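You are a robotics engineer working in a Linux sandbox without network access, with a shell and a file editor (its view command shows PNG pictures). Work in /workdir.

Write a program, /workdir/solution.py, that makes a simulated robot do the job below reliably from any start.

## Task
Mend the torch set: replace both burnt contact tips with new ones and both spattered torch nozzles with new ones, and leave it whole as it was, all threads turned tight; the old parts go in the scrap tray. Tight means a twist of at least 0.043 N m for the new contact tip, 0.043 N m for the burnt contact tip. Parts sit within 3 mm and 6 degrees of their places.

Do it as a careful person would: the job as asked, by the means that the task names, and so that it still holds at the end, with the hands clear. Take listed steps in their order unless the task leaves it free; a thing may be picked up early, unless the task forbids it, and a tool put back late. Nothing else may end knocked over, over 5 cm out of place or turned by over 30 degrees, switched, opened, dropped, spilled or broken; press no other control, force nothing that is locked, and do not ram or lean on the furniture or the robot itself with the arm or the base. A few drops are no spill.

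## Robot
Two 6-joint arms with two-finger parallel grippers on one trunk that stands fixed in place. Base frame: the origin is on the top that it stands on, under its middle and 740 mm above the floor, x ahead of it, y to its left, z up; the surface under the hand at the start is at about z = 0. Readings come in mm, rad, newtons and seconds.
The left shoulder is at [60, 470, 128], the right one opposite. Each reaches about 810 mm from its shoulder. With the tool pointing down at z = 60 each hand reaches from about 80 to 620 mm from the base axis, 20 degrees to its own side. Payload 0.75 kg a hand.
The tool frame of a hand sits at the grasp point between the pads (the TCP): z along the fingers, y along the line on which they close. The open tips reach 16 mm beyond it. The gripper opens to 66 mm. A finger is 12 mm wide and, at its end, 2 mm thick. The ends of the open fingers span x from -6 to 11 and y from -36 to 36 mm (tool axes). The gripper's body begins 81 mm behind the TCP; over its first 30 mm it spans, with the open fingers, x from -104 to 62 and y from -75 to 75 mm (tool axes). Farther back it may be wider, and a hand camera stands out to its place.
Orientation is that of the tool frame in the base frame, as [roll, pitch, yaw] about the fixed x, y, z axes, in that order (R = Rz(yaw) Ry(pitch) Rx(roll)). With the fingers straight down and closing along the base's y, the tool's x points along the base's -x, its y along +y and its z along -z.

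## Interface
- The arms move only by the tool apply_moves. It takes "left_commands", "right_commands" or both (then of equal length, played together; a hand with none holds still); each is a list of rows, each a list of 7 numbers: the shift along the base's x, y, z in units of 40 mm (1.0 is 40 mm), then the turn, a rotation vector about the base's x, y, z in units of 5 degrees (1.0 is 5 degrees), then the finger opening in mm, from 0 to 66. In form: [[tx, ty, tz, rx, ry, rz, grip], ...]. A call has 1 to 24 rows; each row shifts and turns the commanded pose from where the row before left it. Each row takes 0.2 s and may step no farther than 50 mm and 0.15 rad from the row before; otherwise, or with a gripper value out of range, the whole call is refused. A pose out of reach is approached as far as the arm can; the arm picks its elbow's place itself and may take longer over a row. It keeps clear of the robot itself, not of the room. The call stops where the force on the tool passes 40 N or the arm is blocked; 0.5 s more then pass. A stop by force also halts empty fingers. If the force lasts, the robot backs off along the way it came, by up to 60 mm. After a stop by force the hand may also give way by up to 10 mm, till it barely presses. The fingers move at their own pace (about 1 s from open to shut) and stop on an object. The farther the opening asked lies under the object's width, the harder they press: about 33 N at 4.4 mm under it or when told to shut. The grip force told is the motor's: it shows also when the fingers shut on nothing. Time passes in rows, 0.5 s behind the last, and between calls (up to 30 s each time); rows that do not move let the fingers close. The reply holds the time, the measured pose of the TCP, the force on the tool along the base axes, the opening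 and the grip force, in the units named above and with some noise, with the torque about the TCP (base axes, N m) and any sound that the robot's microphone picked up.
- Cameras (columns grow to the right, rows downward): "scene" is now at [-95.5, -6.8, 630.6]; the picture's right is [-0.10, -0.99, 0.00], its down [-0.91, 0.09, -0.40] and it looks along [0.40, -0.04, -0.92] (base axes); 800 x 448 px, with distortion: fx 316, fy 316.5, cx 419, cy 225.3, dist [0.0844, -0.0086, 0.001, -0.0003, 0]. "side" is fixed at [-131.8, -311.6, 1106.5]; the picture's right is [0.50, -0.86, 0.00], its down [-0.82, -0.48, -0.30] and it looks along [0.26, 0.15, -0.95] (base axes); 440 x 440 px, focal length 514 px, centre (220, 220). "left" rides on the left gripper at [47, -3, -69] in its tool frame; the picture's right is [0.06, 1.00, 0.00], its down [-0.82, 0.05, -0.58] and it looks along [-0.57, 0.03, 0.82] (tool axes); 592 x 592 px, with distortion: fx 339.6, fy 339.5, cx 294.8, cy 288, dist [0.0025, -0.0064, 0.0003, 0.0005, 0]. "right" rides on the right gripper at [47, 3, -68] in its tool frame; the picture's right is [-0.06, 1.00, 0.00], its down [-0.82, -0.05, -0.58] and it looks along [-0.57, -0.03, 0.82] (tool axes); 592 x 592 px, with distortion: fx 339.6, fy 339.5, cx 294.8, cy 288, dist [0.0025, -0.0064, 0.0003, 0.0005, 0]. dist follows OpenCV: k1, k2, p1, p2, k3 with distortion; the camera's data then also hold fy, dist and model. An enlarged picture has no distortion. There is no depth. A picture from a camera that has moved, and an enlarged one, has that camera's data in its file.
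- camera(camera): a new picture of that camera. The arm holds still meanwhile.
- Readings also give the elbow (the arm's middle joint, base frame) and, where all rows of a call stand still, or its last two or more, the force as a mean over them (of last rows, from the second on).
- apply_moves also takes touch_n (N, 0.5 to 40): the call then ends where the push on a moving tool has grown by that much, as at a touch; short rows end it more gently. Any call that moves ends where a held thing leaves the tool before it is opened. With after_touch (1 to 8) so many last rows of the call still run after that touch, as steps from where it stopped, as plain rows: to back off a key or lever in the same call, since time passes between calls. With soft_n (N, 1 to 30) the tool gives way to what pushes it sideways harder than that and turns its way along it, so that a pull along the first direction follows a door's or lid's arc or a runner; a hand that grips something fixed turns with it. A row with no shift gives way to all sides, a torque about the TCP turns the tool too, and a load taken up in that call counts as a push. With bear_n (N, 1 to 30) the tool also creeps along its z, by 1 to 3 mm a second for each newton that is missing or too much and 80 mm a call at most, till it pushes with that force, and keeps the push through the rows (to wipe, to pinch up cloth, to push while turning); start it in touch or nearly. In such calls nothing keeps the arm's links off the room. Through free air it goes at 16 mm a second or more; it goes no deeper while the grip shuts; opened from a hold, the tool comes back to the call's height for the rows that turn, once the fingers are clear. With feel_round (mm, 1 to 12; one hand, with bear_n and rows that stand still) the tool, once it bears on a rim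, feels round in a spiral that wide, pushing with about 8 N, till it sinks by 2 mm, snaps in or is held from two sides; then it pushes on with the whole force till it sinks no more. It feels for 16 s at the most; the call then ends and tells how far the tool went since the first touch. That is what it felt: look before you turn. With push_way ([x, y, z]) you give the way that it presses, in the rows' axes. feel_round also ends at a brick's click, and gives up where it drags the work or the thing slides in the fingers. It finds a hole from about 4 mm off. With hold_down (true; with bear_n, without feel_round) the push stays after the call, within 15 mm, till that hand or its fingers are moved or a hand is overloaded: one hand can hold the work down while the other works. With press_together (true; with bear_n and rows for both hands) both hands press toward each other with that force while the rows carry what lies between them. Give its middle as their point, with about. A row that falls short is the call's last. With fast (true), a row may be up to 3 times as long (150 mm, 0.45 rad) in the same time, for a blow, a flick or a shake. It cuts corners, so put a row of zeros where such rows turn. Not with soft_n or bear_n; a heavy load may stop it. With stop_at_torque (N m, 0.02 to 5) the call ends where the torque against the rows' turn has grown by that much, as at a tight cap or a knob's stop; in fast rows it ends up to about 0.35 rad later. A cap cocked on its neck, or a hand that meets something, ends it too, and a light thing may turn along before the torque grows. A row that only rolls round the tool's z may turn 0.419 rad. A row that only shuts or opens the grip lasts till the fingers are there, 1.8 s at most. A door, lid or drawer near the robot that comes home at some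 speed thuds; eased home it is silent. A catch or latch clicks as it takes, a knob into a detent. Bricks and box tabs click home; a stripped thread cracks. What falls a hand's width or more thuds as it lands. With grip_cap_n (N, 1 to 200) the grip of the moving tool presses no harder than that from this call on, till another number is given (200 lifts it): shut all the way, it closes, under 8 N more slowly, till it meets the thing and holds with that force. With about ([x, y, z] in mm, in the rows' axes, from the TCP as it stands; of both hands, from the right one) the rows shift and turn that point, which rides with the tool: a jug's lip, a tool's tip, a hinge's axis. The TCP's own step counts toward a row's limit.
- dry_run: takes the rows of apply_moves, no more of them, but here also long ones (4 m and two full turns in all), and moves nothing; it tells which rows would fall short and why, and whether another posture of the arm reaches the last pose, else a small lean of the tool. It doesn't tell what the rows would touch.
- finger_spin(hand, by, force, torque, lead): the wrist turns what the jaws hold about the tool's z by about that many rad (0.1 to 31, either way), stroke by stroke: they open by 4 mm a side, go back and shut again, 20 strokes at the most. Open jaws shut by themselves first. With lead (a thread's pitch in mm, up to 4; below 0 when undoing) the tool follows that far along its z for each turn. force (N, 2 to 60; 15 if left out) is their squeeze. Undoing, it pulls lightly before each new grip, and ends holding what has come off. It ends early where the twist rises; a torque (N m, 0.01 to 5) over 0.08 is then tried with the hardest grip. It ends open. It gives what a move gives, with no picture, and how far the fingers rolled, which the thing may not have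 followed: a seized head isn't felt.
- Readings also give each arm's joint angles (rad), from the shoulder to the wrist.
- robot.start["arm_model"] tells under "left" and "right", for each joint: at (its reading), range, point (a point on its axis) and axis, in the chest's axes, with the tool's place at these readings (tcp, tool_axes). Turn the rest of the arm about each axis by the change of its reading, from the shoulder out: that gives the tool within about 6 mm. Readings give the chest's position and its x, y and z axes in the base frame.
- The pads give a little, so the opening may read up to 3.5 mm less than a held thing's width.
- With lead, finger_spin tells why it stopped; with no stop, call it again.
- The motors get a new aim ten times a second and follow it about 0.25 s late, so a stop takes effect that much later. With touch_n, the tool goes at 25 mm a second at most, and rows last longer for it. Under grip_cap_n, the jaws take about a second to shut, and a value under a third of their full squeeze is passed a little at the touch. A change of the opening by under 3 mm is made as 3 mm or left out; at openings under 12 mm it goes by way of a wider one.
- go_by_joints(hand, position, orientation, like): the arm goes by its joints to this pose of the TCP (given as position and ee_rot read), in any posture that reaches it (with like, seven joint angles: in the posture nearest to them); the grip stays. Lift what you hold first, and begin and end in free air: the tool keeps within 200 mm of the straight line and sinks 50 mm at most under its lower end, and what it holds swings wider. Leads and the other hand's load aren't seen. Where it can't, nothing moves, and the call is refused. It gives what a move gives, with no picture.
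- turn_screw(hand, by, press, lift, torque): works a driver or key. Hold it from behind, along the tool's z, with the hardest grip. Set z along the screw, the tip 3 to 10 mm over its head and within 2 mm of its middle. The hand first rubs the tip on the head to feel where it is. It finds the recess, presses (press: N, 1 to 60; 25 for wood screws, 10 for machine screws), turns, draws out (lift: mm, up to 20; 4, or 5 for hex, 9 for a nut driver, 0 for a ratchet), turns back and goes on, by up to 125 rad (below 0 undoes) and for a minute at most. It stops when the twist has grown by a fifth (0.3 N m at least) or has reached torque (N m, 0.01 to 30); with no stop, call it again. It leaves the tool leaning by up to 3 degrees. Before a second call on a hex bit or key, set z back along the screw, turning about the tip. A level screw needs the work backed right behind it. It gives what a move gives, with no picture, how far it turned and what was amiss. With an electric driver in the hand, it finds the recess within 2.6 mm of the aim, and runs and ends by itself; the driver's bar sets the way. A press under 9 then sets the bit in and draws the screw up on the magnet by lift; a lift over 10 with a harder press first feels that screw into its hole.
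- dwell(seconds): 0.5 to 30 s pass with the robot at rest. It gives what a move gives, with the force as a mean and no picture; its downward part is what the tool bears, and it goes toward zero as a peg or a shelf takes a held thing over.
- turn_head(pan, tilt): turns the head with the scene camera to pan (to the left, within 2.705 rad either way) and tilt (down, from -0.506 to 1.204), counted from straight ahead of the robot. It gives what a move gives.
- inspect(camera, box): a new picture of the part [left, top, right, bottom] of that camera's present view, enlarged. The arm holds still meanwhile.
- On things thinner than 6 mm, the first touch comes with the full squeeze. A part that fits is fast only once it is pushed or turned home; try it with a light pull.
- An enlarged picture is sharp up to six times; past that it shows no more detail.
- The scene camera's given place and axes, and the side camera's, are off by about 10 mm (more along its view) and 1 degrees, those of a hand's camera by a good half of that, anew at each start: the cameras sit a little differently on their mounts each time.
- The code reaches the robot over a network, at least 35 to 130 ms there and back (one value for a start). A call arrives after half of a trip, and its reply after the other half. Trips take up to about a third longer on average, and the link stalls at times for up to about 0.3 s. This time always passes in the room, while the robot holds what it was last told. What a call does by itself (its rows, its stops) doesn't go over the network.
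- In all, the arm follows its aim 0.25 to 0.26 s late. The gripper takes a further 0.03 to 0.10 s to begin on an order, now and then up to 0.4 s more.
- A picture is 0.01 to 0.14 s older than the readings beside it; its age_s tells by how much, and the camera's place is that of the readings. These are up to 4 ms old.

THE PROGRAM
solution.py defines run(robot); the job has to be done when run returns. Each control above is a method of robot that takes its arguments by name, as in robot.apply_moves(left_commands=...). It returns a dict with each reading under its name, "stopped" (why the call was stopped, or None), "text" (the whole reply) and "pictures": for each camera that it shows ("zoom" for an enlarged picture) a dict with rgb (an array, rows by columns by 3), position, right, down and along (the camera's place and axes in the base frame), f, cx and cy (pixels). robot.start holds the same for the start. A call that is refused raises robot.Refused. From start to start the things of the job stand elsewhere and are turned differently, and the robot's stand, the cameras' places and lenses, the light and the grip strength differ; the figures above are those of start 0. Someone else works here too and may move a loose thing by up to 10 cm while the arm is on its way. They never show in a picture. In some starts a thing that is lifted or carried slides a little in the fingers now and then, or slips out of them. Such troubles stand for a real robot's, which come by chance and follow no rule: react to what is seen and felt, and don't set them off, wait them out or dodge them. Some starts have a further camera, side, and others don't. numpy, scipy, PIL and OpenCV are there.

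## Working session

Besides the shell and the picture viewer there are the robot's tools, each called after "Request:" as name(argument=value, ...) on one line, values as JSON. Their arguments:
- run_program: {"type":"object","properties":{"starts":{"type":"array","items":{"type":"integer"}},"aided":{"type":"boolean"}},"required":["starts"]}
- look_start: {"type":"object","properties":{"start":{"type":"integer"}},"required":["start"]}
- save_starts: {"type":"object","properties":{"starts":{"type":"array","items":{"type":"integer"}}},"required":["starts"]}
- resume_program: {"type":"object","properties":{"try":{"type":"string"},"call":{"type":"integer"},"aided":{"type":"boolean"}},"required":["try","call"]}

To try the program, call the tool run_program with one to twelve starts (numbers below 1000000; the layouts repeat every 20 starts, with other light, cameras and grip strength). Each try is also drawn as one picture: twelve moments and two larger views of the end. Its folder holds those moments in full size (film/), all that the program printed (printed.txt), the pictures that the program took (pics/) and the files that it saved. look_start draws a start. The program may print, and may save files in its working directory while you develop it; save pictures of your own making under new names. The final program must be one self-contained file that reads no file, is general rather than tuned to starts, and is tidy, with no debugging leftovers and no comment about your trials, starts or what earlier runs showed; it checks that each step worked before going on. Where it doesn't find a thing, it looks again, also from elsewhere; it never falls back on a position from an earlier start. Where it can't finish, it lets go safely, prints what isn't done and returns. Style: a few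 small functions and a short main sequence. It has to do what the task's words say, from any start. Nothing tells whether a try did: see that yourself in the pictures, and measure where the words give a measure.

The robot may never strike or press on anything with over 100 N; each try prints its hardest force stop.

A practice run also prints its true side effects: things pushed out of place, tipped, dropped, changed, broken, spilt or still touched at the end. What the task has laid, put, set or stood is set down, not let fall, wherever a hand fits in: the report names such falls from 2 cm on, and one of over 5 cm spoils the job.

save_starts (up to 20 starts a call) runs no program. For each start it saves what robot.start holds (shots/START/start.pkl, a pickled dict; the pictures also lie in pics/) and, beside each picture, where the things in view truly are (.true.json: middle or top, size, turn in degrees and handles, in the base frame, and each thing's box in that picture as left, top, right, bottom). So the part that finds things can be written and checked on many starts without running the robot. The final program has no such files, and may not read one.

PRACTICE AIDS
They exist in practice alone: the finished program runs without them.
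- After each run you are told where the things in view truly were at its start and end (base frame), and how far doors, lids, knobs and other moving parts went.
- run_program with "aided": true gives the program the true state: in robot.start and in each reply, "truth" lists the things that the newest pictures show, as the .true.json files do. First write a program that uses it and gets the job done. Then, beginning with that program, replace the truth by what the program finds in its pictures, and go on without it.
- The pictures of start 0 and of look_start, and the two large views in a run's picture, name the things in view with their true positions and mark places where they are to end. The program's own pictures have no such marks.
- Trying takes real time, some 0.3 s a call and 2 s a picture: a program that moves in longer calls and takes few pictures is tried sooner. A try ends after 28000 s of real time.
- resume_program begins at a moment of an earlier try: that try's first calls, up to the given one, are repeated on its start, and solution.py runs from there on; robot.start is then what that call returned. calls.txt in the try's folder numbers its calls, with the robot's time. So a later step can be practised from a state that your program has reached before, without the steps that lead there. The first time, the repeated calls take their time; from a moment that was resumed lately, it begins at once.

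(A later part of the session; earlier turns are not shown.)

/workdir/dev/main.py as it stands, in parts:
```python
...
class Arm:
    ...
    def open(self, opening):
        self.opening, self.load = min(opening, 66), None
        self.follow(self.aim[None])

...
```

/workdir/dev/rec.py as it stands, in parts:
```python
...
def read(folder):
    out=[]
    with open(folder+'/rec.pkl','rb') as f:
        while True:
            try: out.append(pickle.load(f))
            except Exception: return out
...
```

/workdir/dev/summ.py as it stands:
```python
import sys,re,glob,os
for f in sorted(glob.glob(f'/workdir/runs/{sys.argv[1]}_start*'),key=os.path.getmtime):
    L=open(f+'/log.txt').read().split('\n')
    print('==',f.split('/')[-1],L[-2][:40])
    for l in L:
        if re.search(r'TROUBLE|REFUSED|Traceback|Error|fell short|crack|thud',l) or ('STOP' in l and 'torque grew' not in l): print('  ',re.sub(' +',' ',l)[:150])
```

Request:
run_program(starts=[6036,278,60,127,6019,4029,411,401,293,269,6015,4031], aided=false)

```text
start 6036: the program ran to its end; ended at 1012 s after 617 calls; force stops 0; side effects: none; picture: runs/054_start6036/film.png
truly, at the start (base frame, mm): new contact tip middle [216.0, -358.0, 5.0], turned -51.0 degrees; new torch nozzle middle [9.0, -96.0, 13.0], turned 101.0 degrees; new contact tip middle [48.0, -82.0, 5.0], turned 136.0 degrees; new torch nozzle middle [115.0, -136.0, 22.0], turned 113.0 degrees; burnt contact tip middle [147.0, 15.0, 149.0], turned -90.0 degrees; burnt contact tip middle [147.0, -135.0, 149.0], turned -90.0 degrees; spattered torch nozzle middle [147.0, 15.0, 135.0], turned -90.0 degrees; spattered torch nozzle middle [147.0, -135.0, 135.0], turned -90.0 degrees; scrap tray top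 [25.0, 247.0, 4.0], turned -85.0 degrees; torch neck leaflet middle [394.0, -162.0, 133.0], turned -75.0 degrees; tripod work light middle [99.0, 856.0, -40.0], turned 90.0 degrees
truly, at the end (base frame, mm): new contact tip middle [147.0, -135.0, 149.0], turned 166.0 degrees; new torch nozzle middle [147.0, 15.0, 135.0], turned -124.0 degrees; new contact tip middle [147.0, 15.0, 149.0], turned -123.0 degrees; new torch nozzle middle [147.0, -135.0, 135.0], turned -55.0 degrees; burnt contact tip middle [76.0, 210.0, 20.0], turned -19.0 degrees; burnt contact tip middle [25.0, 249.0, 20.0], turned 130.0 degrees; spattered torch nozzle middle [-15.0, 200.0, 34.0], turned -121.0 degrees; spattered torch nozzle middle [71.0, 255.0, 34.0], turned -30.0 degrees; scrap tray top [25.0, 246.0, 4.0], turned -85.0 degrees; tripod work light middle [99.0, 856.0, -40.0], turned 90.0 degrees; torch neck leaflet middle [394.0, -162.0, 133.0], turned -75.0 degrees

start 278: the program ran to its end; ended at 1022 s after 593 calls; force stops 0; side effects: none; picture: runs/054_start278/film.png
truly, at the start (base frame, mm): new contact tip middle [58.0, -144.0, 5.0], turned -147.0 degrees; new torch nozzle middle [219.0, -172.0, 12.0], turned -154.0 degrees; new contact tip middle [244.0, -226.0, 5.0], turned 163.0 degrees; new torch nozzle middle [178.0, -9.0, 23.0], turned 179.0 degrees; burnt contact tip middle [197.0, 65.0, 149.0], turned -90.0 degrees; burnt contact tip middle [197.0, -85.0, 149.0], turned -90.0 degrees; spattered torch nozzle middle [197.0, 65.0, 135.0], turned -90.0 degrees; spattered torch nozzle middle [197.0, -85.0, 135.0], turned -90.0 degrees; scrap tray top [118.0, 243.0, 4.0], turned -59.0 degrees; torch neck leaflet middle [448.0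, -78.0, 133.0], turned -101.0 degrees; scrap tray middle [118.0, 243.0, 15.0], turned -59.0 degrees
truly, at the end (base frame, mm): new contact tip middle [197.0, 65.0, 149.0], turned -161.0 degrees; new torch nozzle middle [197.0, -85.0, 135.0], turned -134.0 degrees; new contact tip middle [197.0, -85.0, 149.0], turned -174.0 degrees; new torch nozzle middle [197.0, 65.0, 135.0], turned 55.0 degrees; burnt contact tip middle [161.0, 268.0, 20.0], turned 130.0 degrees; burnt contact tip middle [123.0, 243.0, 20.0], turned 105.0 degrees; spattered torch nozzle middle [109.0, 182.0, 34.0], turned -122.0 degrees; spattered torch nozzle middle [186.0, 228.0, 34.0], turned -152.0 degrees; scrap tray top [118.0, 242.0, 4.0], turned -59.0 degrees; scrap tray middle [118.0, 242.0, 15.0], turned -59.0 degrees; tripod work light middle [149.0, 906.0, -40.0], turned 90.0 degrees

start 60: the program ran to its end; ended at 1096 s after 663 calls; force stops 0; side effects: none; picture: runs/054_start60/film.png
truly, at the start (base frame, mm): new contact tip middle [266.0, -418.0, 5.0], turned -3.0 degrees; new torch nozzle middle [65.0, -224.0, 13.0], turned 151.0 degrees; new contact tip middle [232.0, -341.0, 5.0], turned 101.0 degrees; new torch nozzle middle [220.0, -262.0, 13.0], turned -6.0 degrees; burnt contact tip middle [147.0, 15.0, 149.0], turned -90.0 degrees; burnt contact tip middle [147.0, -135.0, 149.0], turned -90.0 degrees; spattered torch nozzle middle [147.0, 15.0, 135.0], turned -90.0 degrees; spattered torch nozzle middle [147.0, -135.0, 135.0], turned -90.0 degrees; scrap tray top [24.0, 219.0, 4.0], turned -84.0 degrees; tripod work light middle [99.0, 856.0, -40.0], turned 90.0 degrees
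truly, at the end (base frame, mm): new contact tip middle [147.0, -135.0, 149.0], turned 164.0 degrees; new torch nozzle middle [147.0, -135.0, 135.0], turned 169.0 degrees; new contact tip middle [147.0, 15.0, 149.0], turned -44.0 degrees; new torch nozzle middle [147.0, 15.0, 135.0], turned -93.0 degrees; burnt contact tip middle [73.0, 223.0, 20.0], turned 9.0 degrees; burnt contact tip middle [80.0, 177.0, 20.0], turned -23.0 degrees; spattered torch nozzle middle [-14.0, 170.0, 34.0], turned -119.0 degrees; spattered torch nozzle middle [32.0, 219.0, 34.0], turned -150.0 degrees; scrap tray top [24.0, 219.0, 4.0], turned -84.0 degrees; tripod work light middle [99.0, 856.0, -40.0], turned 90.0 degrees
renew: the nozzle cannot be seen in the fingers

start 127: the program ran to its end; ended at 1044 s after 625 calls; force stops 0; side effects: none; picture: runs/054_start127/film.png
truly, at the start (base frame, mm): new contact tip middle [107.0, -135.0, 5.0], turned -86.0 degrees; new torch nozzle middle [40.0, -166.0, 13.0], turned 66.0 degrees; new contact tip middle [31.0, -299.0, 5.0], turned -2.0 degrees; new torch nozzle middle [32.0, -237.0, 13.0], turned -161.0 degrees; burnt contact tip middle [197.0, 65.0, 149.0], turned -90.0 degrees; burnt contact tip middle [197.0, -85.0, 149.0], turned -90.0 degrees; spattered torch nozzle middle [197.0, 65.0, 135.0], turned -90.0 degrees; spattered torch nozzle middle [197.0, -85.0, 135.0], turned -90.0 degrees; scrap tray top [141.0, 252.0, 4.0], turned -80.0 degrees; scrap tray middle [141.0, 252.0, 15.0], turned -80.0 degrees
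truly, at the end (base frame, mm): new contact tip middle [197.0, -85.0, 149.0], turned -80.0 degrees; new torch nozzle middle [197.0, -85.0, 135.0], turned -177.0 degrees; new contact tip middle [197.0, 65.0, 149.0], turned -145.0 degrees; new torch nozzle middle [197.0, 65.0, 135.0], turned 128.0 degrees; burnt contact tip middle [156.0, 205.0, 20.0], turned 17.0 degrees; burnt contact tip middle [100.0, 238.0, 20.0], turned 99.0 degrees; spattered torch nozzle middle [106.0, 196.0, 34.0], turned -121.0 degrees; spattered torch nozzle middle [186.0, 256.0, 34.0], turned -153.0 degrees; scrap tray top [141.0, 251.0, 4.0], turned -80.0 degrees; scrap tray middle [141.0, 251.0, 15.0], turned -80.0 degrees; tripod work light middle [149.0, 906.0, -40.0], turned 90.0 degrees

start 6019: the program ran to its end; ended at 1068 s after 630 calls; force stops 0; side effects: none; picture: runs/054_start6019/film.png
truly, at the start (base frame, mm): new contact tip middle [206.0, -350.0, 5.0], turned 17.0 degrees; new torch nozzle middle [142.0, -58.0, 23.0], turned -50.0 degrees; new contact tip middle [165.0, -197.0, 5.0], turned -91.0 degrees; new torch nozzle middle [122.0, -170.0, 23.0], turned -2.0 degrees; burnt contact tip middle [147.0, 15.0, 149.0], turned -90.0 degrees; burnt contact tip middle [147.0, -135.0, 149.0], turned -90.0 degrees; spattered torch nozzle middle [147.0, 15.0, 135.0], turned -90.0 degrees; spattered torch nozzle middle [147.0, -135.0, 135.0], turned -90.0 degrees; scrap tray top [106.0, 256.0, 4.0], turned -79.0 degrees; scrap tray middle [106.0, 256.0, 15.0], turned -79.0 degrees; tripod work light middle [99.0, 856.0, -40.0], turned 90.0 degrees
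truly, at the end (base frame, mm): new contact tip middle [147.0, -135.0, 149.0], turned -175.0 degrees; new torch nozzle middle [147.0, -135.0, 135.0], turned -65.0 degrees; new contact tip middle [147.0, 15.0, 149.0], turned -107.0 degrees; new torch nozzle middle [147.0, 15.0, 135.0], turned -141.0 degrees; burnt contact tip middle [68.0, 250.0, 20.0], turned 132.0 degrees; burnt contact tip middle [123.0, 213.0, 20.0], turned -16.0 degrees; spattered torch nozzle middle [76.0, 204.0, 34.0], turned -119.0 degrees; spattered torch nozzle middle [157.0, 268.0, 34.0], turned 121.0 degrees; scrap tray top [106.0, 256.0, 4.0], turned -79.0 degrees; scrap tray middle [106.0, 256.0, 15.0], turned -79.0 degrees; tripod work light middle [99.0, 856.0, -40.0], turned 90.0 degrees

start 4029: the program ran to its end; ended at 955 s after 580 calls; force stops 0; side effects: none; picture: runs/054_start4029/film.png
truly, at the start (base frame, mm): new contact tip middle [252.0, -215.0, 5.0], turned 119.0 degrees; new torch nozzle middle [93.0, -136.0, 13.0], turned -180.0 degrees; new contact tip middle [117.0, -78.0, 5.0], turned -180.0 degrees; new torch nozzle middle [52.0, -255.0, 13.0], turned -124.0 degrees; burnt contact tip middle [197.0, 65.0, 149.0], turned -90.0 degrees; burnt contact tip middle [197.0, -85.0, 149.0], turned -90.0 degrees; spattered torch nozzle middle [197.0, 65.0, 135.0], turned -90.0 degrees; spattered torch nozzle middle [197.0, -85.0, 135.0], turned -90.0 degrees; scrap tray top [162.0, 258.0, 4.0], turned -81.0 degrees; torch neck leaflet middle [441.0, -105.0, 133.0], turned -103.0 degrees; scrap tray middle [162.0, 258.0, 15.0], turned -81.0 degrees
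truly, at the end (base frame, mm): new contact tip middle [197.0, -85.0, 149.0], turned -140.0 degrees; new torch nozzle middle [197.0, 65.0, 135.0], turned 175.0 degrees; new contact tip middle [197.0, 65.0, 149.0], turned -123.0 degrees; new torch nozzle middle [197.0, -85.0, 135.0], turned -30.0 degrees; burnt contact tip middle [124.0, 253.0, 20.0], turned 131.0 degrees; burnt contact tip middle [129.0, 209.0, 20.0], turned 86.0 degrees; spattered torch nozzle middle [220.0, 224.0, 34.0], turned -93.0 degrees; spattered torch nozzle middle [167.0, 261.0, 34.0], turned -147.0 degrees; scrap tray top [163.0, 257.0, 4.0], turned -81.0 degrees; scrap tray middle [163.0, 257.0, 15.0], turned -81.0 degrees; tripod work light middle [149.0, 906.0, -40.0], turned 90.0 degrees

start 411: the program ran to its end; ended at 989 s after 595 calls; force stops 0; side effects: none; picture: runs/054_start411/film.png
truly, at the start (base frame, mm): new contact tip middle [242.0, -313.0, 5.0], turned -175.0 degrees; new torch nozzle middle [25.0, -323.0, 13.0], turned 142.0 degrees; new contact tip middle [69.0, -115.0, 5.0], turned -13.0 degrees; new torch nozzle middle [122.0, -124.0, 13.0], turned -110.0 degrees; burnt contact tip middle [197.0, -85.0, 149.0], turned -90.0 degrees; spattered torch nozzle middle [197.0, 65.0, 135.0], turned -90.0 degrees; spattered torch nozzle middle [197.0, -85.0, 135.0], turned -90.0 degrees; scrap tray top [234.0, 306.0, 4.0], turned -109.0 degrees; torch neck leaflet middle [433.0, -60.0, 133.0], turned -105.0 degrees; scrap tray middle [234.0, 306.0, 15.0], turned -109.0 degrees
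truly, at the end (base frame, mm): new contact tip middle [197.0, -85.0, 149.0], turned -173.0 degrees; new torch nozzle middle [197.0, 65.0, 135.0], turned -73.0 degrees; new contact tip middle [197.0, 65.0, 149.0], turned 127.0 degrees; new torch nozzle middle [197.0, -85.0, 135.0], turned -151.0 degrees; burnt contact tip middle [280.0, 288.0, 20.0], turned 48.0 degrees; burnt contact tip middle [239.0, 303.0, 20.0], turned 125.0 degrees; spattered torch nozzle middle [266.0, 247.0, 34.0], turned 26.0 degrees; spattered torch nozzle middle [298.0, 332.0, 34.0], turned -121.0 degrees; scrap tray top [234.0, 306.0, 4.0], turned -109.0 degrees; scrap tray middle [234.0, 306.0, 15.0], turned -109.0 degrees; tripod work light middle [149.0, 906.0, -40.0], turned 90.0 degrees
scrap: the scrap tray has moved

start 401: the program ran to its end; ended at 993 s after 628 calls; force stops 0; side effects: none; picture: runs/054_start401/film.png
truly, at the start (base frame, mm): new contact tip middle [133.0, -221.0, 5.0], turned 129.0 degrees; new torch nozzle middle [103.0, -16.0, 13.0], turned -114.0 degrees; new contact tip middle [21.0, -317.0, 5.0], turned -45.0 degrees; new torch nozzle middle [274.0, -13.0, 12.0], turned -23.0 degrees; burnt contact tip middle [197.0, 15.0, 149.0], turned -90.0 degrees; burnt contact tip middle [197.0, -135.0, 149.0], turned -90.0 degrees; spattered torch nozzle middle [197.0, 15.0, 135.0], turned -90.0 degrees; spattered torch nozzle middle [197.0, -135.0, 135.0], turned -90.0 degrees; scrap tray top [177.0, 222.0, 4.0], turned -88.0 degrees; tripod work light middle [149.0, 856.0, -40.0], turned 90.0 degrees; scrap tray middle [177.0, 222.0, 15.0], turned -88.0 degrees
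truly, at the end (base frame, mm): new contact tip middle [197.0, -135.0, 149.0], turned -2.0 degrees; new torch nozzle middle [197.0, -135.0, 135.0], turned -80.0 degrees; new contact tip middle [197.0, 15.0, 149.0], turned -164.0 degrees; new torch nozzle middle [197.0, 15.0, 135.0], turned -164.0 degrees; burnt contact tip middle [138.0, 219.0, 20.0], turned 162.0 degrees; burnt contact tip middle [230.0, 267.0, 20.0], turned 7.0 degrees; spattered torch nozzle middle [141.0, 173.0, 34.0], turned -121.0 degrees; spattered torch nozzle middle [235.0, 221.0, 34.0], turned -27.0 degrees; scrap tray top [177.0, 222.0, 4.0], turned -88.0 degrees; tripod work light middle [149.0, 856.0, -40.0], turned 90.0 degrees; scrap tray middle [177.0, 222.0, 15.0], turned -88.0 degrees

start 293: the program ran to its end; ended at 949 s after 583 calls; force stops 0; side effects: none; picture: runs/054_start293/film.png
truly, at the start (base frame, mm): new contact tip middle [32.0, -85.0, 5.0], turned -130.0 degrees; new torch nozzle middle [115.0, -2.0, 13.0], turned -163.0 degrees; new contact tip middle [104.0, -116.0, 5.0], turned 22.0 degrees; new torch nozzle middle [244.0, -253.0, 13.0], turned 81.0 degrees; burnt contact tip middle [197.0, 65.0, 149.0], turned -90.0 degrees; burnt contact tip middle [197.0, -85.0, 149.0], turned -90.0 degrees; spattered torch nozzle middle [197.0, 65.0, 135.0], turned -90.0 degrees; spattered torch nozzle middle [197.0, -85.0, 135.0], turned -90.0 degrees; scrap tray top [244.0, 282.0, 4.0], turned -117.0 degrees; torch neck leaflet middle [507.0, -42.0, 133.0], turned -91.0 degrees; scrap tray middle [244.0, 282.0, 15.0], turned -117.0 degrees
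truly, at the end (base frame, mm): new contact tip middle [197.0, 65.0, 149.0], turned -31.0 degrees; new torch nozzle middle [197.0, -85.0, 135.0], turned -36.0 degrees; new contact tip middle [197.0, -85.0, 149.0], turned -25.0 degrees; new torch nozzle middle [197.0, 65.0, 135.0], turned -131.0 degrees; burnt contact tip middle [228.0, 247.0, 20.0], turned 40.0 degrees; burnt contact tip middle [252.0, 285.0, 20.0], turned 34.0 degrees; spattered torch nozzle middle [268.0, 226.0, 34.0], turned -91.0 degrees; spattered torch nozzle middle [308.0, 305.0, 34.0], turned -122.0 degrees; scrap tray top [244.0, 282.0, 4.0], turned -117.0 degrees; scrap tray middle [244.0, 282.0, 15.0], turned -117.0 degrees; tripod work light middle [149.0, 906.0, -40.0], turned 90.0 degrees

start 269: the program ran to its end; ended at 1016 s after 588 calls; force stops 0; side effects: none; picture: runs/054_start269/film.png
truly, at the start (base frame, mm): new contact tip middle [252.0, -215.0, 5.0], turned 119.0 degrees; new torch nozzle middle [93.0, -136.0, 13.0], turned -180.0 degrees; new contact tip middle [117.0, -78.0, 5.0], turned -180.0 degrees; new torch nozzle middle [52.0, -255.0, 13.0], turned -124.0 degrees; burnt contact tip middle [197.0, 65.0, 149.0], turned -90.0 degrees; burnt contact tip middle [197.0, -85.0, 149.0], turned -90.0 degrees; spattered torch nozzle middle [197.0, 65.0, 135.0], turned -90.0 degrees; spattered torch nozzle middle [197.0, -85.0, 135.0], turned -90.0 degrees; scrap tray top [162.0, 258.0, 4.0], turned -81.0 degrees; torch neck leaflet middle [441.0, -105.0, 133.0], turned -103.0 degrees; scrap tray middle [162.0, 258.0, 15.0], turned -81.0 degrees
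truly, at the end (base frame, mm): new contact tip middle [197.0, -85.0, 149.0], turned -173.0 degrees; new torch nozzle middle [197.0, 65.0, 135.0], turned 173.0 degrees; new contact tip middle [197.0, 65.0, 149.0], turned -120.0 degrees; new torch nozzle middle [197.0, -85.0, 135.0], turned -28.0 degrees; burnt contact tip middle [126.0, 251.0, 20.0], turned 132.0 degrees; burnt contact tip middle [132.0, 207.0, 20.0], turned 99.0 degrees; spattered torch nozzle middle [219.0, 223.0, 34.0], turned -91.0 degrees; spattered torch nozzle middle [171.0, 257.0, 34.0], turned -149.0 degrees; scrap tray top [163.0, 258.0, 4.0], turned -81.0 degrees; scrap tray middle [163.0, 258.0, 15.0], turned -81.0 degrees; tripod work light middle [149.0, 906.0, -40.0], turned 90.0 degrees

start 6015: the program ran to its end; ended at 1189 s after 789 calls; force stops 0; side effects: new tip1 on the floor; picture: runs/054_start6015/film.png
truly, at the start (base frame, mm): new contact tip middle [142.0, 44.0, 5.0], turned 131.0 degrees; new torch nozzle middle [225.0, -194.0, 13.0], turned 62.0 degrees; new contact tip middle [58.0, -305.0, 5.0], turned -167.0 degrees; new torch nozzle middle [248.0, -372.0, 13.0], turned -46.0 degrees; burnt contact tip middle [197.0, 65.0, 149.0], turned -90.0 degrees; burnt contact tip middle [197.0, -85.0, 149.0], turned -90.0 degrees; spattered torch nozzle middle [197.0, 65.0, 135.0], turned -90.0 degrees; spattered torch nozzle middle [197.0, -85.0, 135.0], turned -90.0 degrees; scrap tray top [109.0, 251.0, 4.0], turned -97.0 degrees; torch neck leaflet middle [374.0, -10.0, 133.0], turned -85.0 degrees; scrap tray middle [109.0, 251.0, 15.0], turned -97.0 degrees
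truly, at the end (base frame, mm): new contact tip middle [197.0, -85.0, 149.0], turned 117.0 degrees; new torch nozzle middle [225.0, -194.0, 13.0], turned 62.0 degrees; new contact tip middle [-272.0, -391.0, -735.0], turned -72.0 degrees; new torch nozzle middle [248.0, -372.0, 13.0], turned -46.0 degrees; burnt contact tip middle [66.0, 258.0, 20.0], turned -173.0 degrees; burnt contact tip middle [61.0, 216.0, 20.0], turned 64.0 degrees; spattered torch nozzle middle [105.0, 211.0, 34.0], turned -1.0 degrees; spattered torch nozzle middle [155.0, 250.0, 34.0], turned -149.0 degrees; scrap tray top [109.0, 251.0, 4.0], turned -97.0 degrees; scrap tray middle [109.0, 251.0, 15.0], turned -97.0 degrees; tripod work light middle [149.0, 906.0, -40.0], turned 90.0 degrees
renew: the right arm stopped in row 10 (right hand): the held thing left the tool
renew: no contact tip is to be found
renew: no contact tip is to be found
renew: no contact tip is to be found
renew: no contact tip is to be found
renew: no contact tip is to be found
renew: no contact tip is to be found
Not done: renew the left contact tip.
Not done: renew the right nozzle.
Not done: renew the left nozzle.

start 4031: the program ran to its end; ended at 1055 s after 629 calls; force stops 0; side effects: none; picture: runs/054_start4031/film.png
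truly, at the start (base frame, mm): new contact tip middle [242.0, -313.0, 5.0], turned -175.0 degrees; new torch nozzle middle [25.0, -323.0, 13.0], turned 142.0 degrees; new contact tip middle [69.0, -115.0, 5.0], turned -13.0 degrees; new torch nozzle middle [122.0, -124.0, 13.0], turned -110.0 degrees; burnt contact tip middle [197.0, 65.0, 149.0], turned -90.0 degrees; burnt contact tip middle [197.0, -85.0, 149.0], turned -90.0 degrees; spattered torch nozzle middle [197.0, 65.0, 135.0], turned -90.0 degrees; spattered torch nozzle middle [197.0, -85.0, 135.0], turned -90.0 degrees; scrap tray top [234.0, 306.0, 4.0], turned -109.0 degrees; torch neck leaflet middle [433.0, -60.0, 133.0], turned -105.0 degrees; scrap tray middle [234.0, 306.0, 15.0], turned -109.0 degrees
truly, at the end (base frame, mm): new contact tip middle [197.0, -85.0, 149.0], turned 131.0 degrees; new torch nozzle middle [197.0, 65.0, 135.0], turned -70.0 degrees; new contact tip middle [197.0, 65.0, 149.0], turned 59.0 degrees; new torch nozzle middle [197.0, -85.0, 135.0], turned -150.0 degrees; burnt contact tip middle [269.0, 254.0, 20.0], turned 43.0 degrees; burnt contact tip middle [260.0, 351.0, 20.0], turned 9.0 degrees; spattered torch nozzle middle [225.0, 267.0, 34.0], turned 30.0 degrees; spattered torch nozzle middle [286.0, 293.0, 34.0], turned -123.0 degrees; scrap tray top [234.0, 306.0, 4.0], turned -109.0 degrees; scrap tray middle [234.0, 306.0, 15.0], turned -109.0 degrees; tripod work light middle [149.0, 906.0, -40.0], turned 90.0 degrees
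```

```bash
cd /workdir/dev; python summ.py 054 | grep -v "force on the tool changed"; grep -n "held thing left" /workdir/runs/054_start6015/log.txt | head -2; n=$(grep -n "held thing left" /workdir/runs/054_start6015/log.txt | head -1 | cut -d: -f1); sed -n "$((n-28)),$((n+6))p" /workdir/runs/054_start6015/log.txt | sed 's/  */ /g' | cut -c1-200
```

```text
== 054_start293 583 t949  END real 952
== 054_start4029 580 t955  END real 975
== 054_start411 595 t989  END real 1003
   159 t273 TROUBLE discard the scrap tray has moved
== 054_start269 588 t1016  END real 998
   484 t835 STOP stopped in row 2 (right hand): it sank and bears again, or is held from two sides; the commanded pose is now the measured one
== 054_start401 628 t993  END real 959
== 054_start278 593 t1022  END real 999
== 054_start6036 617 t1012  END real 993
   588 t961 STOP stopped in row 2 (right hand): it sank and bears again, or is held from two sides; the commanded pose is now the measured one
== 054_start4031 629 t1055  END real 1012
== 054_start127 625 t1044  END real 1014
== 054_start6019 630 t1068  END real 1074
== 054_start60 663 t1096  END real 1083
   496 t817 TROUBLE watch the nozzle cannot be seen in the fingers
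   523 t862 TEXT heard: thud
== 054_start6015 789 t1189  END real 1244
   259 t429 STOP stopped in row 10 (right hand): the held thing left the tool; the commanded pose is now the measured one
   259 t429 TEXT heard: thud
   260 t430 TEXT heard: thud
   260 t430 TROUBLE glide the right arm stopped in row 10 (right hand): the held thing left the tool
   440 t701 TROUBLE renew no contact tip is to be found
   510 t798 TROUBLE renew no contact tip is to be found
   580 t895 TROUBLE renew no contact tip is to be found
   649 t992 TROUBLE renew no contact tip is to be found
   719 t1090 TROUBLE renew no contact tip is to be found
   788 t1187 TROUBLE renew no contact tip is to be found
284:259 t429     STOP stopped in row 10 (right hand): the held thing left the tool; the commanded pose is now the measured one
287:260 t430     TROUBLE glide the right arm stopped in row 10 (right hand): the held thing left the tool
238 t402 fit 1.00 [-4.5 -1. -0.5 1.4 3.2 -0. ] at [ 251.7 -374.4 11.5]
238 t402 fit 0.66 [ 5.4 -2.1 0.9 -2.9 2. 0. ] at [ 252. -375.3 10.4]
239 t402 fit 0.89 [ 0. -1.3 0.3 4. 0.4 -0. ] at [145.4 42.6 3.7]
239 t402 fit 0.72 [-0.1 -1.1 -0.3 -3.8 0.5 -0. ] at [145.4 42.7 3.9]
240 t402 fit 1.00 [-1.2 -1.2 -1.4 3.2 1.3 0. ] at [ 61.1 -307.2 3.8]
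240 t402 fit 0.80 [ 1.1 -1.1 1.3 -3.9 1. -0. ] at [ 61.2 -307.1 3.9]
240 t402 survey tray [114.9 254.7 -0. ] holder [ 154.7 -275.1 -0. ] leaflet [273.2 36.7 0. ] n[ 228.9 -196.1 11.9][-0.9 0.5 -0. ] n[ 251.5 -374.2 11.8][ 0.7 0.7 -0. ] c[145.2 42.6 4.1][ 0.8 0.6 -0. ] 
241 t402 fit 0.70 [-0.2 0.2 -0.4 -0. 0. -0. ] at [199.3 -86.5 0.3]
241 t402 > search 
241 t402 plan room 0.6 left [145.2 42.6 4.1] toolz [ 0.1 -0.1 -1. ] w 10 o 20 skew 0 cost 0.5
241 t402 plan none
241 t402 plan room 0.5 right [145.2 42.6 4.1] toolz [ 0.1 -0.1 -1. ] w 10 o 20 skew 0 cost 0.5
246 t402 plan room 3.3 right [ 61. -306.9 4.2] toolz [-0.5 -0.1 -0.9] w 10 o 20 skew 0 cost 0.4
246 t402 > pick 
247 t409 > travel right [ 95.7 -300. 53.6] z [-0.5 -0.1 -0.9] q [ 0.9 -0.1 2.5 0.4 1.3 0.6]
250 t415 glide r [ 95.7 -300. 53.6] miss [1.2 0.5 2.3] 0.6 dq [-1. -4. -7. -4. 10. -7.] F [-0.5, -1.3, -0.1]
251 t415 fit 0.93 [ 0.2 -0.1 -0.9 2.2 1.8 0. ] at [ 60.1 -306.9 4.1]
251 t415 fit 0.70 [-0.2 -0.7 1.1 -1.3 1.7 -0. ] at [ 59.9 -307. 3.5]
251 t415 > grab 
253 t418 glide r [ 79.7 -302.4 27. ] miss [0.4 0.6 2. ] 0.2 dq [-1. -7. -3. -1. 7. 2.] F [0.4, -0.6, 0.0]
254 t419 glide r [ 79.7 -302.4 27. ] miss [0.1 0.5 0.8] 0.2 dq [-2. 1. -3. 1. 6. -3.] F [-0.1, -0.9, -0.8]
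255 t422 STOP stopped in row 13 (right hand): the force on the tool changed by as much as was asked; the commanded pose now lies on the row's line, as far along as the tool got
256 t423 glide r [ 72.6 -304. 14.5] miss [0.6 1.2 1.5] 0.3 dq [-2. -2. -5. 1. 7. -3.] F [-0.2, -2.0, 0.2]
256 t423 creep r miss [0.6 1.2 1.5] F [-0.2, -2.0, 0.2]
257 t424 shut w 8.6 f 33.2 p [ 73.3 -302.6 16.1]
258 t426 glide r [ 72.6 -304. 44.5] miss [1.2 1.7 0.4] 0.5 dq [-1. -1. -3. 0. -4. 0.] F [-0.7, 0.0, 0.4]
258 t426 > put_on 
258 t426 > travel right [201.5 -96.9 196.8] z [-0.2 0.9 -0.5] q [ 0.9 -0.2 2.2 1.3 0.8 -1.7]
259 t429 STOP stopped in row 10 (right hand): the held thing left the tool; the commanded pose is now the measured one
259 t429 TEXT heard: thud
260 t430 TEXT heard: thud
260 t430 TROUBLE glide the right arm stopped in row 10 (right hand): the held thing left the tool
260 t430 > renew right contact tip
260 t430 > free_hands 
263 t435 glide r [ 95.1 -297.9 253.6] miss [ 0. -0.2 -1.1] 0.2 dq [ 2. 1. 3. -3. -2. -1.] F [0.0, 0.4, -1.0]
```

```bash
cd /workdir/dev; grep -n "TROUBLE\|held thing" /workdir/runs/043_start6015/log.txt | cut -c1-200;  n=$(grep -n "does not get to" /workdir/runs/043_start6015/log.txt | head -1 | cut -d: -f1); sed -n "$((n-22)),$((n+3))p" /workdir/runs/043_start6015/log.txt | sed 's/  */ /g' | cut -c1-200
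```

```text
407:378 t615     TROUBLE grab the left hand does not get to the contact tip
457:409 t657     STOP stopped in row 7 (left hand): the held thing left the tool; the commanded pose is now the measured one
459:410 t658     TROUBLE glide the left arm stopped in row 7 (left hand): the held thing left the tool
364 t589 fit 0.75 [ 0.4 -1.1 1.7 -4.1 0.1 -0. ] at [145.7 42.7 3.9]
364 t589 survey tray [115.7 253.6 -0. ] holder [ 154.9 -275.4 -0. ] leaflet [284.5 -18.2 0. ] n[ 229.1 -196. 11.9][-0.9 0.5 -0. ] n[ 251.7 -374.1 11.8][0.7 0.7 0. ] c[145.5 42.5 4.2][ 0.8 0.6 -0. ]
365 t589 fit 0.72 [ 0.4 0.2 -0.9 -0. 0. -0. ] at [199. 63. 0.8]
365 t589 > search 
365 t589 plan room 0.6 left [145.5 42.5 4.2] toolz [ 0.1 -0.1 -1. ] w 10 o 20 skew 0 cost 0.5
365 t589 plan room 0.6 right [145.5 42.5 4.2] toolz [ 0.1 -0.1 -1. ] w 10 o 20 skew 0 cost 0.5
365 t589 plan room 0.8 left [145.5 42.5 4.2] toolz [ 0.4 0.3 -0.9] w 10 o 15 skew 0 cost 1.9
365 t589 plan room 1.0 right [145.5 42.5 4.2] toolz [ 0.4 0.3 -0.9] w 10 o 15 skew 0 cost 1.9
365 t589 > pick 
366 t596 > travel left [143.6 54.4 62.2] z [ 0.1 -0.1 -1. ] q [-1.4 0.2 1.8 0.1 0.9 -2.1]
369 t603 glide l [143.6 54.4 62.2] miss [0.2 1. 1. ] 0.1 dq [ 0. -5. 3. 1. 1. 0.] F [-0.3, -0.1, 0.4]
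370 t603 fit 0.93 [ 0.6 -1.6 1. -3.2 1.6 -0. ] at [145.8 43.7 2.6]
370 t603 fit 0.73 [-0.5 -2.6 -1.9 0.6 1.1 0. ] at [146.6 44.1 1.6]
370 t603 > grab 
372 t606 glide l [147.2 51.5 30.4] miss [ 1.5 1.4 -1. ] 0.3 dq [ 3. 1. 2. 2. 2. -2.] F [0.4, -0.1, -0.3]
373 t607 glide l [147.2 51.5 30.4] miss [0.9 0. 1.1] 0.2 dq [ 2. -3. 1. 0. -2. 5.] F [-0.4, 1.7, -1.1]
374 t609 glide l [147.2 51.5 30.4] miss [0.1 0.2 0.4] 0.2 dq [ 2. -2. 1. -4. -0. 3.] F [0.7, 0.4, 0.8]
375 t611 STOP stopped in row 8 (left hand): the force on the tool changed by as much as was asked; the commanded pose now lies on the row's line, as far along as the tool got
376 t612 glide l [148.9 49.7 16.2] miss [-0.5 1.9 8.2] 0.7 dq [ 1. -19. -3. -8. 25. -2.] F [-0.4, -0.2, -1.1]
377 t614 STOP stopped in row 4 (left hand): the force on the tool changed by as much as was asked; the commanded pose now lies on the row's line, as far along as the tool got
378 t615 glide l [148.9 49.7 16.2] miss [-0.1 2. 8.3] 0.4 dq [ 0. -20. -2. -2. 25. -2.] F [0.5, -1.1, 0.7]
378 t615 creep l miss [-0.1 2. 8.3] F [0.5, -1.1, 0.7]
378 t615 TROUBLE grab the left hand does not get to the contact tip
378 t615 > renew left contact tip
378 t615 > free_hands 
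381 t620 glide l [143.2 57.3 68.9] miss [-1.2 0.1 -0.2] 0.3 dq [-2. -0. 0. -3. 1. -5.] F [0.5, 0.5, -0.2]
```

```bash
cd /workdir/dev; cat > t80.py <<'EOF'
import glob,re,rec,numpy as np,os
n=0
for f in sorted(glob.glob('/workdir/runs/0[2-5]*_start*')):
    if not os.path.exists(f+'/log.txt'): continue
    L=open(f+'/log.txt').read().split('\n'); n+=1
    ks=[i for i,l in enumerate(L) if 'STOP' in l and 'held thing left' in l]
    for i in ks:
        call=int(L[i].split()[0])
        ctx=[l.split('>')[1].strip()[:40] for l in L[:i] if '>' in l][-2:]
        prev=[l for l in L[:i] if ' glide ' in l or 'shut' in l][-1]
        print(f.split('/')[-1],re.sub(' +',' ',L[i])[:52],'|',ctx,'|',re.sub(' +',' ',prev)[:45], 'LOST' if any('is to be found' in l or 'not to be found' in l for l in L[i:]) else '')
print(n)
EOF
python t80.py | cut -c1-230
```

```text
020_start73 558 t904 STOP stopped in row 7 (right hand): the hel | ['travel right [ 232.1 -245.6   64. ] z [ ', 'grab'] | 557 t902 shut w 24.0 f 33.0 p [ 232.8 -245.8  
020_start86 564 t893 STOP stopped in row 6 (right hand): the hel | ['put_on', 'travel right [158.4   8.4 218.7] z [-0.6'] | 563 t891 glide r [ 227.9 -134.5 54. ] miss [- 
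020_start90 389 t632 STOP stopped in row 7 (right hand): the hel | ['put_on', 'travel right [201.5 104.4 193.6] z [-0.6'] | 388 t630 glide r [304.5 -71.2 45.8] miss [-0. 
020_start90 424 t684 STOP stopped in row 9 (right hand): the hel | ['lay_aside', 'travel right [ 306.6 -340.    51.7] z [-'] | 421 t676 glide r [ 311.1 -120.2 212.1] miss [ 
020_start90 556 t898 STOP stopped in row 6 (right hand): the hel | ['put_on', 'travel right [195.2 -42.4 218.7] z [-0.5'] | 554 t891 glide r [ 38.8 -102.5 214.5] miss [- 
024_start103 508 t798 STOP stopped in row 7 (right hand): the hel | ['put_on', 'travel right [192.3 -74.3 227.2] z [ 1. '] | 507 t796 glide r [ 238. -261. 48.1] miss [-1. 
024_start115 298 t446 STOP stopped in row 18 (right hand): the he | ['put_on', 'travel right [192.3 -89.2 196.8] z [-0.2'] | 297 t442 glide r [ 67.8 -294.8 210.5] miss [- 
024_start115 475 t720 STOP stopped in row 6 (left hand): the held | ['put_on', 'travel left [177.5  73.  183.7] z [ 1.  '] | 474 t718 glide l [319.7 297.9 48.8] miss [ 0. 
024_start117 577 t917 STOP stopped in row 9 (right hand): the hel | ['put_on', 'travel right [142.7  11.7 236.2] z [ 0.6'] | 576 t915 glide r [174.8 -79.1 59.6] miss [-0. 
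025_start125 489 t784 STOP stopped in row 6 (right hand): the hel | ['travel right [  57.2 -124.3   63.8] z [-', 'grab'] | 488 t782 shut w 23.4 f 33.0 p [ 55.9 -124.3 1 
025_start125 521 t831 STOP stopped in row 4 (right hand): the hel | ['put_on', 'travel right [ 140.7 -144.9  225.3] z [ '] | 520 t829 glide r [ 61.1 -129.4 49.2] miss [-0 
025_start128 617 t978 STOP stopped in row 10 (right hand): the he | ['put_on', 'travel right [193.4   2.9 225.3] z [ 0.9'] | 616 t975 glide r [ 252.9 -396.3 215.3] miss [ 
025_start129 393 t633 STOP stopped in row 6 (right hand): the hel | ['put_on', 'travel right [173.8  62.8 190.3] z [ 0.8'] | 392 t632 glide r [111.2 -66.5 48.3] miss [-0. 
027_start70 56 t79 STOP stopped in row 11 (left hand): the held  | ['travel left [187.8 -23.1 176. ] z [ 0.1 ', 'grab'] | 55 t76 shut w 23.8 f 32.6 p [192.3 -36.3 130. 
028_start123 419 t664 STOP stopped in row 9 (right hand): the hel | ['put_on', 'travel right [186.   49.6 190.3] z [ 0.8'] | 418 t662 glide r [ 284.3 -135.3 47.5] miss [  
028_start123 589 t919 STOP stopped in row 12 (right hand): the he | ['put_on', 'travel right [188.5 -91.5 227.2] z [ 1. '] | 588 t916 glide r [ 232.2 -278.6 215.1] miss [ 
028_start139 431 t678 STOP stopped in row 9 (right hand): the hel | ['lay_aside', 'travel right [ 214.3 -236.7   51.7] z [ '] | 430 t675 glide r [ 168.7 -198.5 46.5] miss [1 
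028_start139 462 t712 STOP stopped in row 10 (right hand): the he | ['put_on', 'travel right [143.8  11.7 196.8] z [ 0.6'] | 461 t710 glide r [ 173.3 -233.8 44.4] miss [0 
029_start159 299 t466 STOP stopped in row 6 (right hand): the hel | ['put_on', 'travel right [ 115.1 -132.1  190.3] z [1'] | 298 t463 glide r [ 196. -345. 44.4] miss [0.4 
036_start4027 467 t798 STOP stopped in row 4 (right hand): the hel | ['put_on', 'travel right [205.8 -96.4 218.7] z [-0.5'] | 466 t796 glide r [ 40.4 -167.8 49.3] miss [-0 
036_start4027 500 t852 STOP stopped in row 20 (right hand): the he | ['put_on', 'travel right [205.8 -96.4 218.7] z [-0.5'] | 499 t846 glide r [ 0.6 -142.5 214.5] miss [ 0 
038_start4037 257 t439 STOP stopped in row 13 (right hand): the he | ['put_on', 'travel right [ 157.6 -149.4  193.6] z [-'] | 256 t436 glide r [ 56.6 -140. 213.6] miss [ 0 
038_start4037 583 t938 STOP stopped in row 7 (right hand): the hel | ['travel right [  47.6 -102.5   67.5] z [-', 'grab'] | 582 t936 shut w 23.6 f 33.6 p [ 36.9 -85.5 27 
042_start6009 85 t132 STOP stopped in row 10 (left hand): the held | ['travel left [209.8  76.8 176. ] z [-0.1 ', 'grab'] | 84 t129 shut w 23.7 f 32.6 p [204.5 62.4 133. 
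042_start6009 526 t862 STOP stopped in row 6 (right hand): the hel | ['travel right [ 101.  -119.7   61.9] z [-', 'grab'] | 525 t861 shut w 23.4 f 32.7 p [ 97.8 -128.8 1 
043_start6015 409 t657 STOP stopped in row 7 (left hand): the held | ['put_on', 'travel left [185.8  65.8 183.7] z [ 1.  '] | 408 t654 glide l [143.3 44.1 47.2] miss [-0.4 
043_start6019 410 t699 STOP stopped in row 7 (right hand): the hel | ['put_on', 'travel right [133.4  11.6 190.3] z [0.6 '] | 409 t697 glide r [ 236.7 -271.9 46.8] miss [  
054_start6015 259 t429 STOP stopped in row 10 (right hand): the he | ['put_on', 'travel right [201.5 -96.9 196.8] z [-0.2'] | 258 t426 glide r [ 72.6 -304. 44.5] miss [1.2 LOST
171
```

```bash
cd /workdir/dev; ls /workdir/runs | cut -c1-3 | uniq -c | tr '\n' ';'; n=$(grep -n "cannot be seen" /workdir/runs/054_start60/log.txt | head -1 | cut -d: -f1); sed -n "$((n-14)),$((n+50))p" /workdir/runs/054_start60/log.txt | sed 's/  */ /g' | cut -c1-170 | grep -v "survey\|> park"
```

```text
      1 002;      1 003;      1 004;      1 005;      1 006;      1 007;      1 008;      1 009;      1 010;      8 011;      3 012;      1 013;      1 014;     12 015;     12 016;     12 017;     12 018;      1 019;     12 020;      1 021;      1 022;      6 023;     12 024;     12 025;     12 026;      8 027;     12 028;     10 029;     12 030;      3 031;      1 032;      1 033;      1 034;      8 035;     12 036;      1 037;     12 038;     12 039;      1 040;      1 041;     12 042;     12 043;     12 054;484 t800 glide r [ 154.4 -128.1 218.7] miss [ 0.3 -1. 2.3] 0.5 dq [-3. -8. -1. -2. 1. -0.] F [0.6, 0.9, -1.0]
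484 t800 > travel left [ 94.5 19.2 240.5] z [ 0.3 -0.9 -0.2] q [-1.7 -0.1 2.2 2.1 0.6 0.8]
488 t810 glide l [ 94.5 19.2 240.5] miss [ 0.2 0. -0.8] 0.3 dq [ 4. 0. 3. 15. -3. -17.] F [-0.3, -1.3, 0.0]
489 t810 fit 0.87 [ 1.7 2.1 -0.3 -0.3 0.5 -0.1] at [ 92.8 18.4 241.5]
489 t810 learn left err [-1.2 6.1 12.7 58.1 34.5 33.6] [1.2 6.2 1.4] res [0.7, 2.2, 2.5, 0.6, 0.4]
489 t810 > line_up 
490 t812 glide r [ 154.4 -128.1 208.7] miss [ 1.2 -0.4 -0.8] 0.1 dq [-4. 4. -3. -4. 3. -2.] F [1.3, 1.7, -1.7]
491 t813 glide r [ 154.4 -128.1 208.7] miss [-0.6 -0.5 -0.7] 0.4 dq [ 0. 1. -0. -5. 1. 5.] F [-0.6, -0.7, -1.4]
492 t814 glide r [ 154.4 -128.1 208.7] miss [ 0.5 0.7 -0.3] 0.3 dq [ 1. -0. -0. 2. -5. -2.] F [0.2, -0.5, -1.4]
493 t816 glide r [ 154.4 -128.1 208.7] miss [-0.2 -0.2 0.8] 0.2 dq [-0. -0. -0. 2. 4. -1.] F [-0.7, -0.1, -1.0]
494 t817 glide r [ 154.4 -128.1 208.7] miss [0.2 0.4 0.1] 0.3 dq [ 1. -0. 0. 3. -2. -4.] F [-0.1, -0.5, -0.5]
495 t817 fit 0.85 [ 0.2 -0.2 -0. -0. 0. -0. ] at [ 149.8 -123.1 0.2]
496 t817 fit 0.08 [ -5. 0.4 -4.2 -4.5 -19.6 -0. ] at [ 154.2 -119.6 207.9]
496 t817 fit 0.13 [-13.3 7.5 9.1 -26.8 0.1 -0. ] at [ 165.1 -119.6 221.2]
496 t817 TROUBLE watch the nozzle cannot be seen in the fingers
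496 t817 > renew right nozzle
496 t817 > free_hands 
497 t819 > lay_aside 
497 t819 > travel right [ 322.9 -318.4 54.3] z [-0. -0. -1.] q [ 0.5 -0. 2.2 0. 1. -0.1]
498 t822 glide r [ 154.6 -127.6 307.2] miss [-2. -2. -0.6] 0.2 dq [ -1. -11. 13. 0. -3. -1.] F [-0.9, -1.0, -1.8]
501 t829 glide r [ 322.9 -318.4 54.3] miss [-0.4 -1.6 1.2] 0.2 dq [-5. -3. -1. 1. 8. -6.] F [-1.8, -0.9, -1.2]
503 t836 glide r [ 322.9 -318.4 18.8] miss [-1.1 0.6 -1.4] 0.5 dq [ 6. 6. -1. -5. 3. 8.] F [1.2, 1.2, -1.1]
503 t836 creep r miss [-1.1 0.6 -1.4] F [1.2, 1.2, -1.1]
505 t839 glide r [ 322.5 -317.1 62.3] miss [-1. 1. -0.6] 0.1 dq [ 5. -1. 4. -1. -5. 6.] F [-0.2, -0.2, -1.6]
505 t839 > travel left [260. 470. 335.] z [-0. 0. -1.] q [-0. -0.5 1.6 -0.1 1.9 -0.1]
506 t840 glide l [ 97.9 20.9 287.3] miss [ 0.7 -0.5 -1.5] 0.3 dq [ 2. 3. -0. -1. -2. 2.] F [0.3, -1.1, 0.0]
510 t850 glide l [260. 470. 335.] miss [ 0.6 -0.5 -0.7] 0.2 dq [ 0. 2. 1. -3. -2. -3.] F [0.0, 0.2, -0.3]
510 t850 > travel right [ 260. -470. 335.] z [-0. 0. -1.] q [-0.1 -0.5 1.7 0. 2. -0.1]
511 t853 glide r [ 321.7 -315.7 211. ] miss [-1.2 1. -0.4] 0.4 dq [ 6. -3. 4. -1. -3. -0.] F [-0.3, 0.5, -0.6]
514 t856 glide r [ 260. -470. 335.] miss [-1. 0.4 0. ] 0.1 dq [ 3. -4. 3. -2. -1. 2.] F [-0.1, -1.2, -1.0]
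515 t856 fit 0.70 [-0.6 -5.8 -0. -0. 0. -3.6] at [ 25. 229.5 -0. ]
515 t856 fit 0.78 [ 0.2 1.1 -0. 0. -0. 0.5] at [ 104.9 -313.5 -0. ]
517 t856 fit 0.98 [-0.2 -1.8 0.8 2. 0.8 -0. ] at [ 69.9 -213.6 10.7]
517 t856 fit 0.65 [ 0.2 -2. -0.4 -1.5 0.8 0. ] at [ 69.8 -214. 10.5]
518 t856 fit 0.08 [-0. 3.9 -4.4 -3.2 -0. -0. ] at [ 149.9 -119. 130.6]
518 t856 fit 0.00 [ 0. 0. 0. 0. -0. 0.] at [ 149.9 -122.9 147. ]
518 t856 check right nozzle new False
519 t856 fit 0.70 [-0.6 -5.7 -0. -0. 0. -3.5] at [ 25. 229.5 -0. ]
519 t856 fit 0.78 [ 0.2 1.1 -0. 0. -0. 0.5] at [ 104.9 -313.5 -0. ]
521 t856 fit 0.98 [-0.2 -1.8 0.8 2. 0.8 -0. ] at [ 70. -213.6 10.7]
521 t856 fit 0.65 [ 0.2 -2. -0.5 -1.5 0.8 0. ] at [ 69.8 -214. 10.5]
522 t856 fit 0.73 [ 0. -0. 0.1 0. -0. 0. ] at [ 150. -122.9 -0.1]
522 t856 > search 
522 t856 plan room -5.6 left [ 69.7 -213.3 11.6] toolz [ 0. -0.7 -0.7] w 25.0 o 47 skew 30 cost 2.1
522 t856 plan room 3.9 right [ 69.7 -213.3 11.6] toolz [-0. 0. -1.] w 25.0 o 40 skew 15 cost 0.5
522 t856 > pick 
523 t862 TEXT heard: thud
523 t862 > travel right [ 70.5 -210.1 63.4] z [-0. 0. -1.] q [ 1.5 -0.2 2.4 0. 1. 0.2]
526 t868 glide r [ 70.5 -210.1 63.4] miss [-0.4 -1.7 -2.4] 0.3 dq [ 0. 3. 7. 2. -5. -3.] F [-0.3, -1.7, -1.8]
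527 t868 fit 1.00 [ 2. 1.1 0.7 -0.2 0.7 0. ] at [ 68.3 -211.7 12.7]
527 t868 fit 0.62 [-2.1 0.4 -0.7 -3.1 1.1 0. ] at [ 68.2 -211.7 12. ]
527 t868 > grab 
529 t871 glide r [ 69.1 -208.5 46.5] miss [-0.9 -1.2 -0.6] 0.4 dq [ 2. -1. 4. 3. -1. -7.] F [0.0, -0.6, -1.2]
530 t872 glide r [ 69.1 -208.5 46.5] miss [0. 0.4 0.8] 0.3 dq [-1. -1. -2. 2. 3. 1.] F [0.7, 0.5, -0.1]
531 t877 glide r [ 69.1 -208.5 19.5] miss [-0.5 -0.3 1.1] 0.2 dq [ 0. -5. 0. 3. 4. -6.] F [-0.6, -0.2, 0.6]
531 t877 creep r miss [-0.5 -0.3 1.1] F [-0.6, -0.2, 0.6]
532 t878 shut w 23.5 f 33.0 p [ 68.6 -208.8 20.8]
533 t880 glide r [ 69.1 -208.5 49.5] miss [0.2 0.1 0.5] 0.3 dq [ 2. -3. 1. -5. -1. 9.] F [-0.1, 0.1, -0.3]
533 t880 > put_on 
533 t880 > travel right [ 143.1 -123. 225.3] z [ 1. 0. -0.] q [ 1.9 0.2 2. -1.4 1.8 2.2]
534 t883 glide r [ 69.3 -208.4 214.4] miss [ 0.3 -1.4 2.7] 0.2 dq [ 1. -6. -4. -3. 8. -0.] F [-0.4, 0.8, 0.2]
```

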